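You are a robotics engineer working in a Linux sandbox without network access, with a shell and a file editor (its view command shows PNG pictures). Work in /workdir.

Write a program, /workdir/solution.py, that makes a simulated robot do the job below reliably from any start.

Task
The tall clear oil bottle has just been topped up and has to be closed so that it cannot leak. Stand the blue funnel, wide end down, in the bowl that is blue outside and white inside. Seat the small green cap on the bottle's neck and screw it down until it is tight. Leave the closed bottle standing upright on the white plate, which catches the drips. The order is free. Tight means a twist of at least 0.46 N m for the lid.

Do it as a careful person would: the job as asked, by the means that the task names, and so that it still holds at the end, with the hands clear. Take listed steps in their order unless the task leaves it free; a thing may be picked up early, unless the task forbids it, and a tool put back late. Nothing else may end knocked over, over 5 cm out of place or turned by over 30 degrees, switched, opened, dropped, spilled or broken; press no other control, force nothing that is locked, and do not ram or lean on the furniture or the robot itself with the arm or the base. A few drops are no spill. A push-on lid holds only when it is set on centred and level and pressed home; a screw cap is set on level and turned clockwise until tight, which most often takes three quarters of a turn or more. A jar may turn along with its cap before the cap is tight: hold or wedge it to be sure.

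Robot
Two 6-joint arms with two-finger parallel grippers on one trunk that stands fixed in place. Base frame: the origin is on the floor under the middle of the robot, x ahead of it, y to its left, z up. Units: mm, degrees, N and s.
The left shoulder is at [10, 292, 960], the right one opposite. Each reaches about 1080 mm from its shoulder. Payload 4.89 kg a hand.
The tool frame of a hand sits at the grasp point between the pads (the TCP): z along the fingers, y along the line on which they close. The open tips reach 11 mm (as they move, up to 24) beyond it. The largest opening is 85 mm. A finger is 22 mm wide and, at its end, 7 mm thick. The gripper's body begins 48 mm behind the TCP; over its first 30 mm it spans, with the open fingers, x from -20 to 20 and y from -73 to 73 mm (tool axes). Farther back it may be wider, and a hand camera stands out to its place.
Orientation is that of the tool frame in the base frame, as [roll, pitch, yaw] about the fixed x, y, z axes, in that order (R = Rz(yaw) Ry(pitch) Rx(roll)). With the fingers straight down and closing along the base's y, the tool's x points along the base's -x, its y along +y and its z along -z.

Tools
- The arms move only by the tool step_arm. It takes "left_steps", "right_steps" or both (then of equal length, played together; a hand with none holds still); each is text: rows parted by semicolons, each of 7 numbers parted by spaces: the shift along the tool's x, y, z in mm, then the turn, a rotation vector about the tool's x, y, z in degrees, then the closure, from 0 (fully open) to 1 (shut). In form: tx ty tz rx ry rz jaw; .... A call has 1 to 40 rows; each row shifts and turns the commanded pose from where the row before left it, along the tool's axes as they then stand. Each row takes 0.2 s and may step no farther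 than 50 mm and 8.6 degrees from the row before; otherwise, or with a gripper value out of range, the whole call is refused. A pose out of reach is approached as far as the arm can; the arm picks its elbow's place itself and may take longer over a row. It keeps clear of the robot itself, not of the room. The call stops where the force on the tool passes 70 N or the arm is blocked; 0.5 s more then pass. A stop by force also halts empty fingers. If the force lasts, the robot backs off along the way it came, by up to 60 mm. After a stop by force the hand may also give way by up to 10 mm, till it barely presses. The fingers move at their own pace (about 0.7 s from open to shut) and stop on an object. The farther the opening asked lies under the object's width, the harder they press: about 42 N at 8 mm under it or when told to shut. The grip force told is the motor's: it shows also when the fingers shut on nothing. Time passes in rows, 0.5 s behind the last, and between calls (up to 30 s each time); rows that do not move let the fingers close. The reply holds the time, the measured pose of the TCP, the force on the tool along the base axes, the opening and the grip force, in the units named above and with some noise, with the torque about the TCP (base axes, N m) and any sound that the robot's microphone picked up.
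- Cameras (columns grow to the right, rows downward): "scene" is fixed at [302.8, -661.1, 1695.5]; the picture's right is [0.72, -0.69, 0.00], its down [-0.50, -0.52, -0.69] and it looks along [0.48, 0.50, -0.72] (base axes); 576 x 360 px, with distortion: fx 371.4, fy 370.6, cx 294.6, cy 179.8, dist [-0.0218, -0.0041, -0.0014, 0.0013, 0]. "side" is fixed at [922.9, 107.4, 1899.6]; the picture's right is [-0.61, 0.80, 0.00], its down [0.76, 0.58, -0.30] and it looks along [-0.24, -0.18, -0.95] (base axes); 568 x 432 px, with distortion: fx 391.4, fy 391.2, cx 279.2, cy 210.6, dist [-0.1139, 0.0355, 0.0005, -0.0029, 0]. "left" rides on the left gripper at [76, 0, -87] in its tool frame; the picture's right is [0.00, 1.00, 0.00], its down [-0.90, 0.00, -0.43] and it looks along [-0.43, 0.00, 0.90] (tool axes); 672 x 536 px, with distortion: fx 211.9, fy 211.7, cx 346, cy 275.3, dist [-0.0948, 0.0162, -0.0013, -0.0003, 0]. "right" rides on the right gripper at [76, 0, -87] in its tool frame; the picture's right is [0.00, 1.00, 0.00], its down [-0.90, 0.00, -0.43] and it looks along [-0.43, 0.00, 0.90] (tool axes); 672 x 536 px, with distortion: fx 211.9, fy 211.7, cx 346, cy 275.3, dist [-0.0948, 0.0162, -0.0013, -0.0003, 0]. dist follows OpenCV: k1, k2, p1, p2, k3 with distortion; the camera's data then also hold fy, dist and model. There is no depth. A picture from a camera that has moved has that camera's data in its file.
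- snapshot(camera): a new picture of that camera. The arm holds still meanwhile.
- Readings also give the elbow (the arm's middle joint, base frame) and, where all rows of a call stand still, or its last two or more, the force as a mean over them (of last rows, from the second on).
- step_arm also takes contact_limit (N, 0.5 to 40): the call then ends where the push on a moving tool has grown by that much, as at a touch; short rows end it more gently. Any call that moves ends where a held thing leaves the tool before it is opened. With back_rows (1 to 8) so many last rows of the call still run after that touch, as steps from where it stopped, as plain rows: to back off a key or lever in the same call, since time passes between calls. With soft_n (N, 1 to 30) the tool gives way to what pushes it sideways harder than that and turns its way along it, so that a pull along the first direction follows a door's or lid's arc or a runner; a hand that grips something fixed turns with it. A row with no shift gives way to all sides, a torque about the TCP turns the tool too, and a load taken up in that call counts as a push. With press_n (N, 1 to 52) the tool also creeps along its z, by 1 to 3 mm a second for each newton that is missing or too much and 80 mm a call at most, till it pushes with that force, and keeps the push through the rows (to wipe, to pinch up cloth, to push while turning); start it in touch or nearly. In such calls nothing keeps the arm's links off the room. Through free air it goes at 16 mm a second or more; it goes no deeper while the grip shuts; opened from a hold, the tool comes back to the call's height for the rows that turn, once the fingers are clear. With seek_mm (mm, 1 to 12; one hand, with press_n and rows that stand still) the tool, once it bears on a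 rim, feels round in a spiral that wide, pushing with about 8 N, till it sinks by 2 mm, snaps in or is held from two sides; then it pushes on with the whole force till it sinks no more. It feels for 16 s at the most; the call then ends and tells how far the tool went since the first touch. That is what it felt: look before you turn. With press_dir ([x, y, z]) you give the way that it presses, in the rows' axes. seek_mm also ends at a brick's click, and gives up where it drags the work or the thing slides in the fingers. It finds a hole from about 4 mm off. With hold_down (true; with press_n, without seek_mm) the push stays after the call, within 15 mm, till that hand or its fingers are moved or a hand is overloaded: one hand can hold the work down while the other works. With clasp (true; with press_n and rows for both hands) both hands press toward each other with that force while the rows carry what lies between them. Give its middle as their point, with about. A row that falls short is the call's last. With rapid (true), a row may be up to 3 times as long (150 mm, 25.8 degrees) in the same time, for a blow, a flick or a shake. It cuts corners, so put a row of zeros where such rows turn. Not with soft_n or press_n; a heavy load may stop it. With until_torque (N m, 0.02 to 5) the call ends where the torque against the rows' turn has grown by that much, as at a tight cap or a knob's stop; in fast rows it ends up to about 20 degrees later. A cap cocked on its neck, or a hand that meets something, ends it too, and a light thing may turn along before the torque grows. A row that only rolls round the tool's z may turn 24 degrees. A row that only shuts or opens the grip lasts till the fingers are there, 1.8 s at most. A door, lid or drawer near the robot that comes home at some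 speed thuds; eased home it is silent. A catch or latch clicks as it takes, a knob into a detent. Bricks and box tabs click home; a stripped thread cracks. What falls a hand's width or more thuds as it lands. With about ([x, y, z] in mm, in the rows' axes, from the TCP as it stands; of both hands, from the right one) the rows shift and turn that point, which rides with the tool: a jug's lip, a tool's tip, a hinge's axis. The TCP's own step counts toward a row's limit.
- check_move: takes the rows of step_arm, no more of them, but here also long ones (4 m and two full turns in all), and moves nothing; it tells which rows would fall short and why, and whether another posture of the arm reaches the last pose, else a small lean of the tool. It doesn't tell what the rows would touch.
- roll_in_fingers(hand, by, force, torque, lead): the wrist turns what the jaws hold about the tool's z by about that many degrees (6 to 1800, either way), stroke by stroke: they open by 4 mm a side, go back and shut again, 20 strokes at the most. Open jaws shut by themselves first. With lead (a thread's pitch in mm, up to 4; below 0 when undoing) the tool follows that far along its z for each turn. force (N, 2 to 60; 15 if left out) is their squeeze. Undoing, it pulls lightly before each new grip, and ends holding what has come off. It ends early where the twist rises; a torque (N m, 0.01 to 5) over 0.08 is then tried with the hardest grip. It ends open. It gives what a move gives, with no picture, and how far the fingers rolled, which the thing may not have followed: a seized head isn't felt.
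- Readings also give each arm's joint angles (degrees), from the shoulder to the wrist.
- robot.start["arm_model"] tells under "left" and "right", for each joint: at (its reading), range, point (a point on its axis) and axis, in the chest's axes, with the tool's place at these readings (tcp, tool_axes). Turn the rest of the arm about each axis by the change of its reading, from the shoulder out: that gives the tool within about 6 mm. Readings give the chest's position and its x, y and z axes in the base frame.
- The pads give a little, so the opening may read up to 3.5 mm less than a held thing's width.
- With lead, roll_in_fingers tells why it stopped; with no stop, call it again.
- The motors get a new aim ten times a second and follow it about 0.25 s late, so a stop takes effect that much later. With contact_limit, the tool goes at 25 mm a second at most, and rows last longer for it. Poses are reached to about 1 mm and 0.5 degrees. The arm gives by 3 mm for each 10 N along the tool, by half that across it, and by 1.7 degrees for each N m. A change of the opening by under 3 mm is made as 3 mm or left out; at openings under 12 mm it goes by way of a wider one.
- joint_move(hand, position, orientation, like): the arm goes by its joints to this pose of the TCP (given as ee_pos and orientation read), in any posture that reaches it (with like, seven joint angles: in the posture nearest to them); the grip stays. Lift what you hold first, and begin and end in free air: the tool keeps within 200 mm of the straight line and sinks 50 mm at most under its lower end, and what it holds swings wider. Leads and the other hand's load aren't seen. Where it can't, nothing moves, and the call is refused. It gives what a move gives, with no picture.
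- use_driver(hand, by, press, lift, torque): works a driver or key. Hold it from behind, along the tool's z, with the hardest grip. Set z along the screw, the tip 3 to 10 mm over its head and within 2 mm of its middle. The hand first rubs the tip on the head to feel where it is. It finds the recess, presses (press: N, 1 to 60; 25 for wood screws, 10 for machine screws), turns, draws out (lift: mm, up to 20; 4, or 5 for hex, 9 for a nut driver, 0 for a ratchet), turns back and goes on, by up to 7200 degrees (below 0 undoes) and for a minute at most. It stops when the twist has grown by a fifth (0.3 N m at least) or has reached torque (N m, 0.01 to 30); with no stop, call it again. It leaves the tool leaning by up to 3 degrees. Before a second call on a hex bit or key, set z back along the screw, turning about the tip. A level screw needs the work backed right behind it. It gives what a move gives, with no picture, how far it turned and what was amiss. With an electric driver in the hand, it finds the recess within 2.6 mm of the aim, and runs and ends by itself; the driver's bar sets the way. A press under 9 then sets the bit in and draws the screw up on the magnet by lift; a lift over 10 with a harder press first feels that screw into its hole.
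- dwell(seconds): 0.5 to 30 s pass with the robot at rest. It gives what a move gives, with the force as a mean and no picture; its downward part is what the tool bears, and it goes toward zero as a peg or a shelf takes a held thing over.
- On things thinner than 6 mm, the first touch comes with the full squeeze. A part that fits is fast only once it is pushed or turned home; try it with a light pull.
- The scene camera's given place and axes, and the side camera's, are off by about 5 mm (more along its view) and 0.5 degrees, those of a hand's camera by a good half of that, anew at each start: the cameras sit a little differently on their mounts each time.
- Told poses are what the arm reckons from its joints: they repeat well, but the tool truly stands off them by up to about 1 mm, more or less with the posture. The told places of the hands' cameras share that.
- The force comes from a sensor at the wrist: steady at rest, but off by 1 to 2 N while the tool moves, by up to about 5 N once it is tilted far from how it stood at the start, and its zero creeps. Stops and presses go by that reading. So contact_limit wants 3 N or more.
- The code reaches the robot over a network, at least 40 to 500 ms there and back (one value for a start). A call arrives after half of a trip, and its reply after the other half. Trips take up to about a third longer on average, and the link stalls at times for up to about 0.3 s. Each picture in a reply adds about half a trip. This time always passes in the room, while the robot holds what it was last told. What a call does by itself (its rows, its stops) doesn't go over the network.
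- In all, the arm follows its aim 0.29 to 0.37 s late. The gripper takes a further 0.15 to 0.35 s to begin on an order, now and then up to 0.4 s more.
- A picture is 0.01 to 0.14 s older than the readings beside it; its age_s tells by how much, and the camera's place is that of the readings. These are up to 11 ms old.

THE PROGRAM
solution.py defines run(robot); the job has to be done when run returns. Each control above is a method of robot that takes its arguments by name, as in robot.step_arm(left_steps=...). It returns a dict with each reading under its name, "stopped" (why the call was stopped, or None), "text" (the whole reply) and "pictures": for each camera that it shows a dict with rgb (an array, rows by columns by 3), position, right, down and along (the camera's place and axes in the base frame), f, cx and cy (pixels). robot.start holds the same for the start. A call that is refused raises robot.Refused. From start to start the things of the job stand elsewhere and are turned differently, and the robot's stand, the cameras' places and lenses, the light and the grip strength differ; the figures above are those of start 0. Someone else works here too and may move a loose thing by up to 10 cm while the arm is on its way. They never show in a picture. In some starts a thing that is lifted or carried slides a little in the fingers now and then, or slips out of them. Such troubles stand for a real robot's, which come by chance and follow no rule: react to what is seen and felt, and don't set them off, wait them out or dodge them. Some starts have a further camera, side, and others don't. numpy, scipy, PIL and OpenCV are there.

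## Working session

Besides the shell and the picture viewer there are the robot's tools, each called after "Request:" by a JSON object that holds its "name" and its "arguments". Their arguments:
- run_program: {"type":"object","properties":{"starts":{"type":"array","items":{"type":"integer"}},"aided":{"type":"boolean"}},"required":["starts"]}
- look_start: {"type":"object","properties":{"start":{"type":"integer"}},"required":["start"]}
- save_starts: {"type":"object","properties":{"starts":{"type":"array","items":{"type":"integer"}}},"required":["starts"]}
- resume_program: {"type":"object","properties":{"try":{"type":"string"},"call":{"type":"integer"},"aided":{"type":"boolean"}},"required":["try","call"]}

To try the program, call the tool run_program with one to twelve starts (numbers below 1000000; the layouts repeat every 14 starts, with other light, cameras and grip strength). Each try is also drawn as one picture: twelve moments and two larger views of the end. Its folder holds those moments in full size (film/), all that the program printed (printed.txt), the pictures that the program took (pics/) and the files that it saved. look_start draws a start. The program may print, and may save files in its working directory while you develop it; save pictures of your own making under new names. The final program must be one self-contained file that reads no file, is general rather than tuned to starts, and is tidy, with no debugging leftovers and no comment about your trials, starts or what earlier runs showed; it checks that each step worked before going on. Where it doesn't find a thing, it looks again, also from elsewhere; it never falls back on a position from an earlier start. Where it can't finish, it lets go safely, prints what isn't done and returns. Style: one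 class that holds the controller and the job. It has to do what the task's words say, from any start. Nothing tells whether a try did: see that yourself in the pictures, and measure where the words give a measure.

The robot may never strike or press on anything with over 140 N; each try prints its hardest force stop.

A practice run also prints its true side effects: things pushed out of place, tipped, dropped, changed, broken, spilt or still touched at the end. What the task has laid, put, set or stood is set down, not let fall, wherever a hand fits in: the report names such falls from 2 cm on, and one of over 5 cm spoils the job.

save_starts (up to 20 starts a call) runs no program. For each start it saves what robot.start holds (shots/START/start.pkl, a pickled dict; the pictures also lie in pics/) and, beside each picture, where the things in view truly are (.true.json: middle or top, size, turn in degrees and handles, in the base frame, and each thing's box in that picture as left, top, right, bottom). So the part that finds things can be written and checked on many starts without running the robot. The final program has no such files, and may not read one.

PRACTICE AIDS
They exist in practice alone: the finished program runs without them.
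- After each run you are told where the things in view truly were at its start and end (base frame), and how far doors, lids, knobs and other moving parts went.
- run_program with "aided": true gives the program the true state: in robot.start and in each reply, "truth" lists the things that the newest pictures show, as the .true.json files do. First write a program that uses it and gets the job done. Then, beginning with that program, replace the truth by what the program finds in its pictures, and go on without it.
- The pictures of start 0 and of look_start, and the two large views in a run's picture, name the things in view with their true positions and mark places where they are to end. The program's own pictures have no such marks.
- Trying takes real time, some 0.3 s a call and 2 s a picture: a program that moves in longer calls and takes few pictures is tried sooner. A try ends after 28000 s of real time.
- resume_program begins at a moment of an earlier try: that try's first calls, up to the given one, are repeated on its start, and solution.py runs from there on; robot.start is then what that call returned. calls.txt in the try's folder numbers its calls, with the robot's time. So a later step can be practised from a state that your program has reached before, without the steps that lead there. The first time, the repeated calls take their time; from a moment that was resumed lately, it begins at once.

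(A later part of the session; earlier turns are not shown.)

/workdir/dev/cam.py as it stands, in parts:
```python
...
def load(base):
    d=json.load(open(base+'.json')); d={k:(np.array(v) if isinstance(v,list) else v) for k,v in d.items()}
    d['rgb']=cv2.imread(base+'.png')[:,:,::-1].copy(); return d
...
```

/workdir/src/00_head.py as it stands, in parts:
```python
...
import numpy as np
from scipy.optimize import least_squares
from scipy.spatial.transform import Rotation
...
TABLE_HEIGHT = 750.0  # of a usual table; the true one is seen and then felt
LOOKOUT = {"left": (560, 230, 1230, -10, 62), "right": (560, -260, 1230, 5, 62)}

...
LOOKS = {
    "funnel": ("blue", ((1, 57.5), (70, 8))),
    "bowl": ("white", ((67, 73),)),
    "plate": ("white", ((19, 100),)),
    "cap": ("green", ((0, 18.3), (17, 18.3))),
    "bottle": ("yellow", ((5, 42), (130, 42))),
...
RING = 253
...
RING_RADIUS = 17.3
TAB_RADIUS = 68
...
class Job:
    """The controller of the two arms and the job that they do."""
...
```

Request:
{"name": "run_program", "arguments": {"starts": [16,18,25,27,28,21], "aided": true}}

```text
start 16: the program ran to its end; ended at 22 s after 17 calls; force stops 0; side effects: none; picture: runs/009_start16/film.png
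truly, at the start (base frame, mm): funnel middle [620.0, -63.0, 802.0], turned 102.0 degrees; glaze bowl top [608.0, 287.0, 748.0], turned 175.0 degrees; sunflower oil bottle middle [872.0, 70.0, 876.0], turned 32.0 degrees; plate top [766.0, -416.0, 746.0], turned -21.0 degrees
truly, at the end (base frame, mm): funnel middle [620.0, -63.0, 802.0], turned 102.0 degrees; glaze bowl top [608.0, 287.0, 748.0], turned 175.0 degrees; sunflower oil bottle middle [872.0, 70.0, 876.0], turned 32.0 degrees; plate top [766.0, -416.0, 746.0], turned -21.0 degrees; salt bag middle [1037.0, 145.0, 756.0], turned -62.0 degrees; salt bag middle [1019.0, 242.0, 756.0], turned -80.0 degrees; lid middle [680.0, -200.0, 749.0], turned -90.0 degrees; small piece of dough middle [1081.0, -100.0, 749.0]
{'funnel': array([622.07911691, -72.78147601, 740.        ]), 'bowl': array([608., 287., 740.]), 'plate': array([ 766., -416.,  740.]), 'bottle': array([872.,  70., 740.]), 'tab': 102.0}
{'funnel': array([622.07911691, -72.78147601, 740.        ]), 'bowl': array([608., 287., 740.]), 'plate': array([ 766., -416.,  740.]), 'bottle': array([872.,  70., 740.]), 'cap': array([ 680., -200.,  740.]), 'tab': 102.0}

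start 18: the program ran to its end; ended at 19 s after 17 calls; force stops 0; side effects: none; picture: runs/009_start18/film.png
truly, at the start (base frame, mm): funnel middle [889.0, 151.0, 802.0], turned -20.0 degrees; glaze bowl top [690.0, 261.0, 748.0], turned -121.0 degrees; sunflower oil bottle middle [640.0, -75.0, 876.0], turned -68.0 degrees; plate top [828.0, -480.0, 746.0], turned -125.0 degrees
truly, at the end (base frame, mm): funnel middle [829.0, 156.0, 802.0], turned -20.0 degrees; glaze bowl top [690.0, 261.0, 748.0], turned -121.0 degrees; sunflower oil bottle middle [640.0, -75.0, 876.0], turned -68.0 degrees; plate top [828.0, -480.0, 746.0], turned -125.0 degrees; lid middle [730.0, -100.0, 749.0], turned -90.0 degrees
{'funnel': array([879.60307379, 154.42020143, 740.        ]), 'bowl': array([690., 261., 740.]), 'plate': array([ 828., -480.,  740.]), 'bottle': array([640., -75., 740.]), 'tab': -20.0}
{'funnel': array([819.60307379, 159.42020143, 740.        ]), 'bowl': array([690., 261., 740.]), 'plate': array([ 828., -480.,  740.]), 'bottle': array([640., -75., 740.]), 'cap': array([ 730., -100.,  740.]), 'tab': -20.0}

start 25: the program ran to its end; ended at 26 s after 17 calls; force stops 0; side effects: none; picture: runs/009_start25/film.png
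truly, at the start (base frame, mm): funnel middle [686.0, 58.0, 802.0], turned 122.0 degrees; glaze bowl top [688.0, 398.0, 748.0], turned 29.0 degrees; sunflower oil bottle middle [832.0, 72.0, 876.0], turned 76.0 degrees; plate top [738.0, -491.0, 746.0], turned 125.0 degrees
truly, at the end (base frame, mm): funnel middle [686.0, 58.0, 802.0], turned 122.0 degrees; glaze bowl top [688.0, 398.0, 748.0], turned 29.0 degrees; sunflower oil bottle middle [832.0, 72.0, 876.0], turned 76.0 degrees; plate top [738.0, -491.0, 746.0], turned 125.0 degrees; lid middle [730.0, -200.0, 749.0], turned -90.0 degrees
{'funnel': array([691.29919264,  49.51951904, 740.        ]), 'bowl': array([688., 398., 740.]), 'plate': array([ 738., -491.,  740.]), 'bottle': array([832.,  72., 740.]), 'tab': 122.0}
{'funnel': array([691.29919264,  49.51951904, 740.        ]), 'bowl': array([688., 398., 740.]), 'plate': array([ 738., -491.,  740.]), 'bottle': array([832.,  72., 740.]), 'cap': array([ 730., -200.,  740.]), 'tab': 122.0}

start 27: the program ran to its end; ended at 25 s after 17 calls; force stops 0; side effects: none; picture: runs/009_start27/film.png
truly, at the start (base frame, mm): funnel middle [929.0, -58.0, 802.0], turned 3.0 degrees; glaze bowl top [739.0, 243.0, 748.0], turned -140.0 degrees; sunflower oil bottle middle [793.0, -92.0, 876.0], turned 6.0 degrees; plate top [799.0, -407.0, 746.0], turned -176.0 degrees
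truly, at the end (base frame, mm): funnel middle [929.0, -58.0, 802.0], turned 3.0 degrees; glaze bowl top [739.0, 243.0, 748.0], turned -140.0 degrees; sunflower oil bottle middle [793.0, -92.0, 876.0], turned 6.0 degrees; plate top [799.0, -407.0, 746.0], turned -176.0 degrees; lid middle [730.0, -200.0, 749.0], turned -90.0 degrees
{'funnel': array([919.01370465, -58.52335956, 740.        ]), 'bowl': array([739., 243., 740.]), 'plate': array([ 799., -407.,  740.]), 'bottle': array([793., -92., 740.]), 'tab': 3.0}
{'funnel': array([919.01370465, -58.52335956, 740.        ]), 'bowl': array([739., 243., 740.]), 'plate': array([ 799., -407.,  740.]), 'bottle': array([793., -92., 740.]), 'cap': array([ 730., -200.,  740.]), 'tab': 3.0}

start 28: the program ran to its end; ended at 26 s after 17 calls; force stops 0; side effects: none; picture: runs/009_start28/film.png
truly, at the start (base frame, mm): funnel middle [743.0, -54.0, 802.0], turned -180.0 degrees; glaze bowl top [869.0, 254.0, 748.0], turned -9.0 degrees; sunflower oil bottle middle [890.0, 46.0, 876.0], turned -94.0 degrees; plate top [758.0, -462.0, 746.0], turned 70.0 degrees
truly, at the end (base frame, mm): funnel middle [743.0, -54.0, 802.0], turned -180.0 degrees; glaze bowl top [869.0, 254.0, 748.0], turned -9.0 degrees; sunflower oil bottle middle [890.0, 46.0, 876.0], turned -94.0 degrees; plate top [758.0, -462.0, 746.0], turned 70.0 degrees; cereal bowl middle [869.0, 254.0, 774.0], turned -9.0 degrees; lid middle [780.0, -200.0, 749.0], turned -90.0 degrees
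{'funnel': array([753., -54., 740.]), 'bowl': array([869., 254., 740.]), 'plate': array([ 758., -462.,  740.]), 'bottle': array([890.,  46., 740.]), 'tab': -180.0}
{'funnel': array([753., -54., 740.]), 'bowl': array([869., 254., 740.]), 'plate': array([ 758., -462.,  740.]), 'bottle': array([890.,  46., 740.]), 'cap': array([ 780., -200.,  740.]), 'tab': -180.0}

start 21: the program ran to its end; ended at 27 s after 17 calls; force stops 0; side effects: none; picture: runs/009_start21/film.png
truly, at the start (base frame, mm): funnel middle [768.0, 224.0, 802.0], turned -12.0 degrees; glaze bowl top [727.0, 451.0, 748.0], turned 75.0 degrees; sunflower oil bottle middle [906.0, -106.0, 876.0], turned 170.0 degrees; plate top [859.0, -340.0, 746.0], turned -17.0 degrees
truly, at the end (base frame, mm): funnel middle [768.0, 224.0, 802.0], turned -12.0 degrees; glaze bowl top [727.0, 451.0, 748.0], turned 75.0 degrees; sunflower oil bottle middle [906.0, -106.0, 876.0], turned 170.0 degrees; plate top [859.0, -340.0, 746.0], turned -17.0 degrees; lid middle [780.0, -100.0, 749.0], turned -90.0 degrees; side plate middle [859.0, -340.0, 750.0], turned -17.0 degrees
{'funnel': array([758.21852399, 226.07911691, 740.        ]), 'bowl': array([727., 451., 740.]), 'plate': array([ 859., -340.,  740.]), 'bottle': array([ 906., -106.,  740.]), 'tab': -12.0}
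{'funnel': array([758.21852399, 226.07911691, 740.        ]), 'bowl': array([727., 451., 740.]), 'plate': array([ 859., -340.,  740.]), 'bottle': array([ 906., -106.,  740.]), 'cap': array([ 780., -100.,  740.]), 'tab': -12.0}
```

```bash
cd /workdir; cat > src/20_see.py <<'E'
    # ---------------------------------------------------------------- seeing

    def look(self, camera):
        return self.develop(self.robot.snapshot(camera=camera)["pictures"][camera])

    @staticmethod
    def develop(picture):
        """A picture with maps of how surely each pixel has one of the things' colours."""
        r, g, b = cv2.GaussianBlur(picture["rgb"].astype(np.float32), (0, 0), 0.7).transpose(2, 0, 1)
        least = np.minimum(np.minimum(r, g), b)
        green = (g - np.maximum(r, b)) / (g + 25)
        thin = np.clip(green, -0.04, 0.15)
        ramps = {
            "blue": ((b - np.maximum(r, g)) / (b + 20), 0.05, 0.25),
            "green": (green, 0.01, 0.13),
            "yellow": ((np.minimum(r, 1.3 * g) - b) / (r + 20), 0.42, 0.62),
            "white": (least / np.percentile(least, 99), 0.35, 0.65),
        }
        view = {name: np.clip((values - low) / (high - low), 0, 1).astype(np.float32)
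                for name, (values, low, high) in ramps.items()}
        ridge = cv2.GaussianBlur(thin, (0, 0), 0.6) - cv2.GaussianBlur(thin, (0, 0), 3.5)
        view["ring"] = np.tanh(ridge / 0.04)
        return {**picture, **view}

    @staticmethod
    def project(view, points):
        local = (points - view["position"]) @ np.array([view["right"], view["down"], view["along"]]).T
        depth = np.maximum(local[..., 2], 1e-3)
        x, y = np.clip(local[..., 0] / depth, -3, 3), np.clip(local[..., 1] / depth, -3, 3)
        k1, k2, p1, p2, k3 = view.get("dist", np.zeros(5))
        r2 = x * x + y * y
        bend = 1 + r2 * (k1 + r2 * (k2 + r2 * k3))
        u = x * bend + 2 * p1 * x * y + p2 * (r2 + 2 * x * x)
        v = y * bend + 2 * p2 * x * y + p1 * (r2 + 2 * y * y)
        return np.stack([view["f"] * u + view["cx"], view.get("fy", view["f"]) * v + view["cy"]], -1)

    @staticmethod
    def sample(image, pixels):
        return map_coordinates(image, [pixels[..., 1], pixels[..., 0]], order=1)

    @staticmethod
    def circle(height, radius, count):
        angles = np.linspace(0, 2 * np.pi, count, endpoint=False)
        return np.c_[radius * np.cos(angles), radius * np.sin(angles), np.full(count, height)]

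    @staticmethod
    def grid(middle, reach, step):
        offsets = np.arange(-round(reach / step), round(reach / step) + 1) * step
        dx, dy = np.meshgrid(offsets, offsets)
        return middle + np.c_[dx.ravel(), dy.ravel(), np.zeros(dx.size)]

    def cloud(self, thing):
        return np.vstack([self.circle(height, radius, 48) for height, radius in LOOKS[thing][1]])

    def outline(self, view, cloud, count):
        """Points of a convex body that lie evenly along its outline, their pixels and normals."""
        pixels = self.project(view, cloud)
        hull = cv2.convexHull(pixels.astype(np.float32), returnPoints=False).ravel()
        hull = np.r_[hull, hull[0]]
        run = np.r_[0, np.cumsum(np.linalg.norm(np.diff(pixels[hull], axis=0), axis=1))]
        stops = np.linspace(0, run[-1], count, endpoint=False)
        points = np.column_stack([np.interp(stops, run, values) for values in cloud[hull].T])
        pixels = self.project(view, points)
        normals = (np.roll(pixels, -1, 0) - np.roll(pixels, 1, 0))[:, ::-1] * [1, -1]
        return points, pixels, normals / (np.linalg.norm(normals, axis=1, keepdims=True) + 1e-9)

    def match(self, thing, view, places, slack):
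        """For each place, the share of the outline with the thing's colour inside and not outside."""
        image, cloud = view[LOOKS[thing][0]], self.cloud(thing)
        inner = cloud.mean(0) + 0.6 * (cloud[::6] - cloud.mean(0))
        filled = self.sample(image, self.project(view, places[:, None] + inner)).mean(1)
        scores = np.zeros(len(places))
        for index in np.flatnonzero(filled > 0.2):
            _, pixels, normals = self.outline(view, cloud + places[index], 32)
            margin = max(1.5, slack * view["f"] / ((cloud.mean(0) + places[index] - view["position"])
                                                   @ view["along"]))
            inside, outside = self.sample(image, np.stack([pixels - margin * normals, pixels + margin * normals]))
            scores[index] = np.mean(inside * (1 - outside) - 0.3 * outside * (1 - inside))
        return scores

    def search(self, thing, views, middle, reach):
        """The place within reach of the middle where the thing shows best, and how well it shows."""
        step = 6.0 if thing == "cap" else 12.0
        for slack in (step * 0.8, step * 0.5):
            places = self.grid(middle, reach, step)
            places = places[places[:, 0] < max(FARTHEST, middle[0])]
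            scores = np.array([self.match(thing, view, places, slack) for view in views])
            best = np.argmax(scores.sum(0))
            middle, reach, step = places[best], step, step / 4
        return middle, scores[:, best].max()

    def fit(self, thing, view, place, doubt=2.0):
        """Fit the thing's outline to the edges in one picture; doubt is that of its height.

        Gives the place and the share of the outline that lies on an edge.
        """
        image, cloud, level = view[LOOKS[thing][0]], self.cloud(thing), place[2]
        for span in (6, 3, 3):
            points, pixels, normals = self.outline(view, cloud + place, 96)
            offsets = np.arange(-span, span + 0.01, 0.5)
            profiles = self.sample(image, pixels[:, None] + offsets[:, None] * normals[:, None])
            drops = np.maximum(-np.diff(profiles, axis=1), 0)
            seen = profiles[:, :2].mean(1) - profiles[:, -2:].mean(1) > 0.5
            if seen.sum() < 12:
                return place, 0.0
            edges = (drops @ (offsets[:-1] + 0.25))[seen] / drops.sum(1)[seen]

            def misfit(guess):
                moved = self.project(view, points[seen] + guess[:3]) - pixels[seen]
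                return np.r_[(moved * normals[seen]).sum(1) + guess[3] - edges,
                             3 * (place[2] + guess[2] - level) / doubt, 3 * guess[3] / 0.6]

            result = least_squares(misfit, np.zeros(4), loss="soft_l1", f_scale=0.7)
            place = place + result.x[:3]
        return place, np.sum(np.abs(result.fun[:-2]) < 1.2) / 96

    def find_ring(self, view, place, reach):
        """The bottle's place by the green ring on its neck, and how well the ring shows."""
        ring = self.circle(RING, RING_RADIUS, 48)
        for step in (1.5, 0.2):
            places = self.grid(place, reach, step)
            scores = self.sample(view["ring"], self.project(view, places[:, None] + ring)).mean(1)
            place, reach = places[np.argmax(scores)], 2.0
        return place, scores.max()

    def find_tab(self, sightings):
        """The direction of the funnel's tab, from pairs of a view and the funnel's place in it."""
        around = self.circle(2, TAB_RADIUS, 72)
        blue, weight = np.zeros(72), np.full(72, 0.3)
        for view, place in sightings:
            body = np.vstack([self.cloud("funnel"), self.circle(125, 9, 12)]) + place
            cone, spout = (cv2.convexHull(self.project(view, part).astype(np.float32))
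                           for part in (body[:96], body[48:]))
            pixels = self.project(view, around + place)
            free = np.array([max(cv2.pointPolygonTest(hull, tuple(pixel), True) for hull in (cone, spout)) < -2
                             for pixel in pixels])
            blue += free * self.sample(view["blue"], pixels)
            weight += free
        share = (blue + 0.3 * 0.4) / weight
        band = sum(np.roll(share, k) for k in (-1, 0, 1)) / 3
        score = band - 0.5 * np.minimum(np.roll(band, 4), np.roll(band, -4)) * (band > 0.45)
        score = sum(np.roll(score, k) * (0.05 if k else 1) for k in range(-5, 6))
        return around[np.argmax(score)] / TAB_RADIUS * [1, 1, 0]

E
sed -i 's/^from scipy.optimize/from scipy.ndimage import map_coordinates\nfrom scipy.optimize/; s/^LOOKOUT = /FARTHEST = 1080.0  # no arm reaches a thing farther ahead\nLOOKOUT = /' src/00_head.py
cat > dev/off.py <<'E'
import sys,pickle,glob,time,numpy as np,types
np.set_printoptions(precision=1,suppress=True,linewidth=200)
src=''.join(open(f).read() for f in sorted(glob.glob('/workdir/src/*.py')))
S=types.ModuleType('S'); exec(src,S.__dict__)
class Fake:
    def __init__(s,n=0): s.start=pickle.load(open(f'/workdir/shots/{n}/start.pkl','rb'))
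J=S.Job(Fake())
E
cat > dev/t.py <<'E'
from off import *
for d in sorted(glob.glob('runs/009_*')):
    shots,log=pickle.load(open(d+'/shots.pkl','rb')); V=[J.develop(p) for _,_,p in shots]
    print(d); T={**log[-1],**log[0]}; t=time.time(); out=''
    for k in S.LOOKS:
        p,sc=J.search(k,V[:2],np.array([780,-30,740.]),720); out+=f' {k} {(p-T[k])[:2]} {sc:.2f};'
        if k=='bottle':
            for v in V[:2]:
                q,s2=J.find_ring(v,p,30); out+=f' ring {(q-T[k])[:2]} {s2:.2f}'
    print(out,'%.1fs'%(time.time()-t)); out=''
    for (tag,cam,_),v,l in list(zip(shots,V,log))[2:]:
        if tag=='ring':
            q,s2=J.find_ring(v,l['bottle']+[5,5,0],120); out+=f' ring-{cam[0]} {(q-l["bottle"])[:2]} {s2:.2f};'
        else:
            p,sc=J.search(tag,[v],T[tag],130); q,s2=J.fit(tag,v,p); out+=f' {tag} {sc:.2f} {q-l[tag]} {s2:.2f};'
            if tag=='funnel':
                a=J.find_tab([(v,q)]); out+=' tab %.0f;'%((np.degrees(np.arctan2(a[1],a[0]))-l['tab']+180)%360-180)
    print(out)
E
python3 dev/t.py
```

```text
runs/009_start16
 funnel [-1.1  0.8] 0.89; bowl [-5.  1.] 1.00; plate [-4. -1.] 0.97; cap [-2.   0.5] 0.93; bottle [-2.  8.] 0.35; ring [-4.8  1.1] 0.39 ring [-1.7  5.6] 0.04 2.5s
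 funnel 0.91 [-0.6  1.7  0.3] 0.88; tab 3; bowl 0.94 [-4.3  2.3  4.2] 1.00; ring-l [-2.9  1.8] 0.66; ring-l [-1.9  1.8] 0.60; cap 0.99 [ 0.3 -1.5 -0. ] 1.00; ring-r [2.9 0.3] 0.67;
runs/009_start18
 funnel [ 8.4 -4.4] 0.93; bowl [ 6. -6.] 1.00; plate [ 6. -9.] 1.00; cap [ 6.5 -5. ] 0.90; bottle [8. 9.] 0.27; ring [ 8.6 -1.7] 0.74 ring [ 2.2 -4.5] 0.69 2.5s
 funnel 0.97 [28.3 -4.1 -0.2] 0.98; tab 5; bowl 0.97 [ 8.1 -1.6 -0. ] 1.00; ring-l [ 6.5 -4.9] 0.79; ring-l [ 7.3 -4.4] 0.65; cap 1.00 [ 2.2 -4.6  0. ] 1.00; ring-r [ 2.6 -2.1] 0.56;
runs/009_start21
 funnel [ 0.8 -1.1] 0.92; bowl [-1. -4.] 1.00; plate [-4. -2.] 0.97; cap [-1.5 -3.5] 0.98; bottle [-6. -5.] 0.20; ring [-9.6  3.3] 0.54 ring [-0.4 -5. ] 0.41 2.5s
 funnel 0.94 [-0.9  0.6  0.3] 0.94; tab -8; bowl 1.00 [-2.3  0.5  1.3] 1.00; ring-l [-1.8  2.4] 0.76; ring-l [-1.6  2.6] 0.60; cap 1.00 [-3.3 -2.4  0.2] 1.00; ring-r [-2.3 -3.1] 0.77;
runs/009_start25
 funnel [-4.3 -1.5] 0.93; bowl [-4. -2.] 1.00; plate [-3. -4.] 1.00; cap [-4. -4.] 0.97; bottle [-4. -6.] 0.33; ring [-6.6 -0.7] 0.13 ring [0.3 0.6] 0.36 2.4s
 funnel 0.94 [-3.7  0.5  0.2] 0.92; tab -2; bowl 1.00 [-5.1 -2.1  2. ] 1.00; ring-l [-4.9  0.5] 0.58; ring-l [-5.1  0.7] 0.53; cap 1.00 [-1.4 -2.8  0.2] 1.00; ring-r [ 0.1 -2.3] 0.79;
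runs/009_start27
 funnel [ 2.  -1.5] 0.93; bowl [ 2. -6.] 0.99; plate [ 2. -4.] 0.98; cap [ 3.5 -4. ] 0.96; bottle [11. -4.] 0.28; ring [0.1 1.6] 0.52 ring [ 2.  -6.1] 0.42 2.5s
 funnel 0.95 [ 3.8 -6.4  0.6] 0.88; tab 2; bowl 0.94 [ 3.6 -3.1 -0.1] 1.00; ring-l [ 2.  -3.4] 0.74; ring-l [ 3.3 -4. ] 0.62; cap 1.00 [-0.8 -3.6 -0.2] 1.00; ring-r [ 0.9 -4. ] 0.57;
runs/009_start28
 funnel [-3.  0.] 0.87; bowl [-5. -2.] 0.98; plate [-2.  0.] 1.00; cap [-3. -1.] 0.91; bottle [-2. -1.] 0.32; ring [-4.8 -2.9] 0.23 ring [ 1.4 -1.7] 0.15 2.3s
 funnel 0.91 [-4.  -1.6  0.3] 0.89; tab 0; bowl 0.95 [-6.1 -2.1  3.6] 1.00; ring-l [-5.5 -1. ] 0.71; ring-l [-4.9 -1.4] 0.59; cap 1.00 [-0.1  1.6 -0.1] 1.00; ring-r [-0.1  1.4] 0.68;
```

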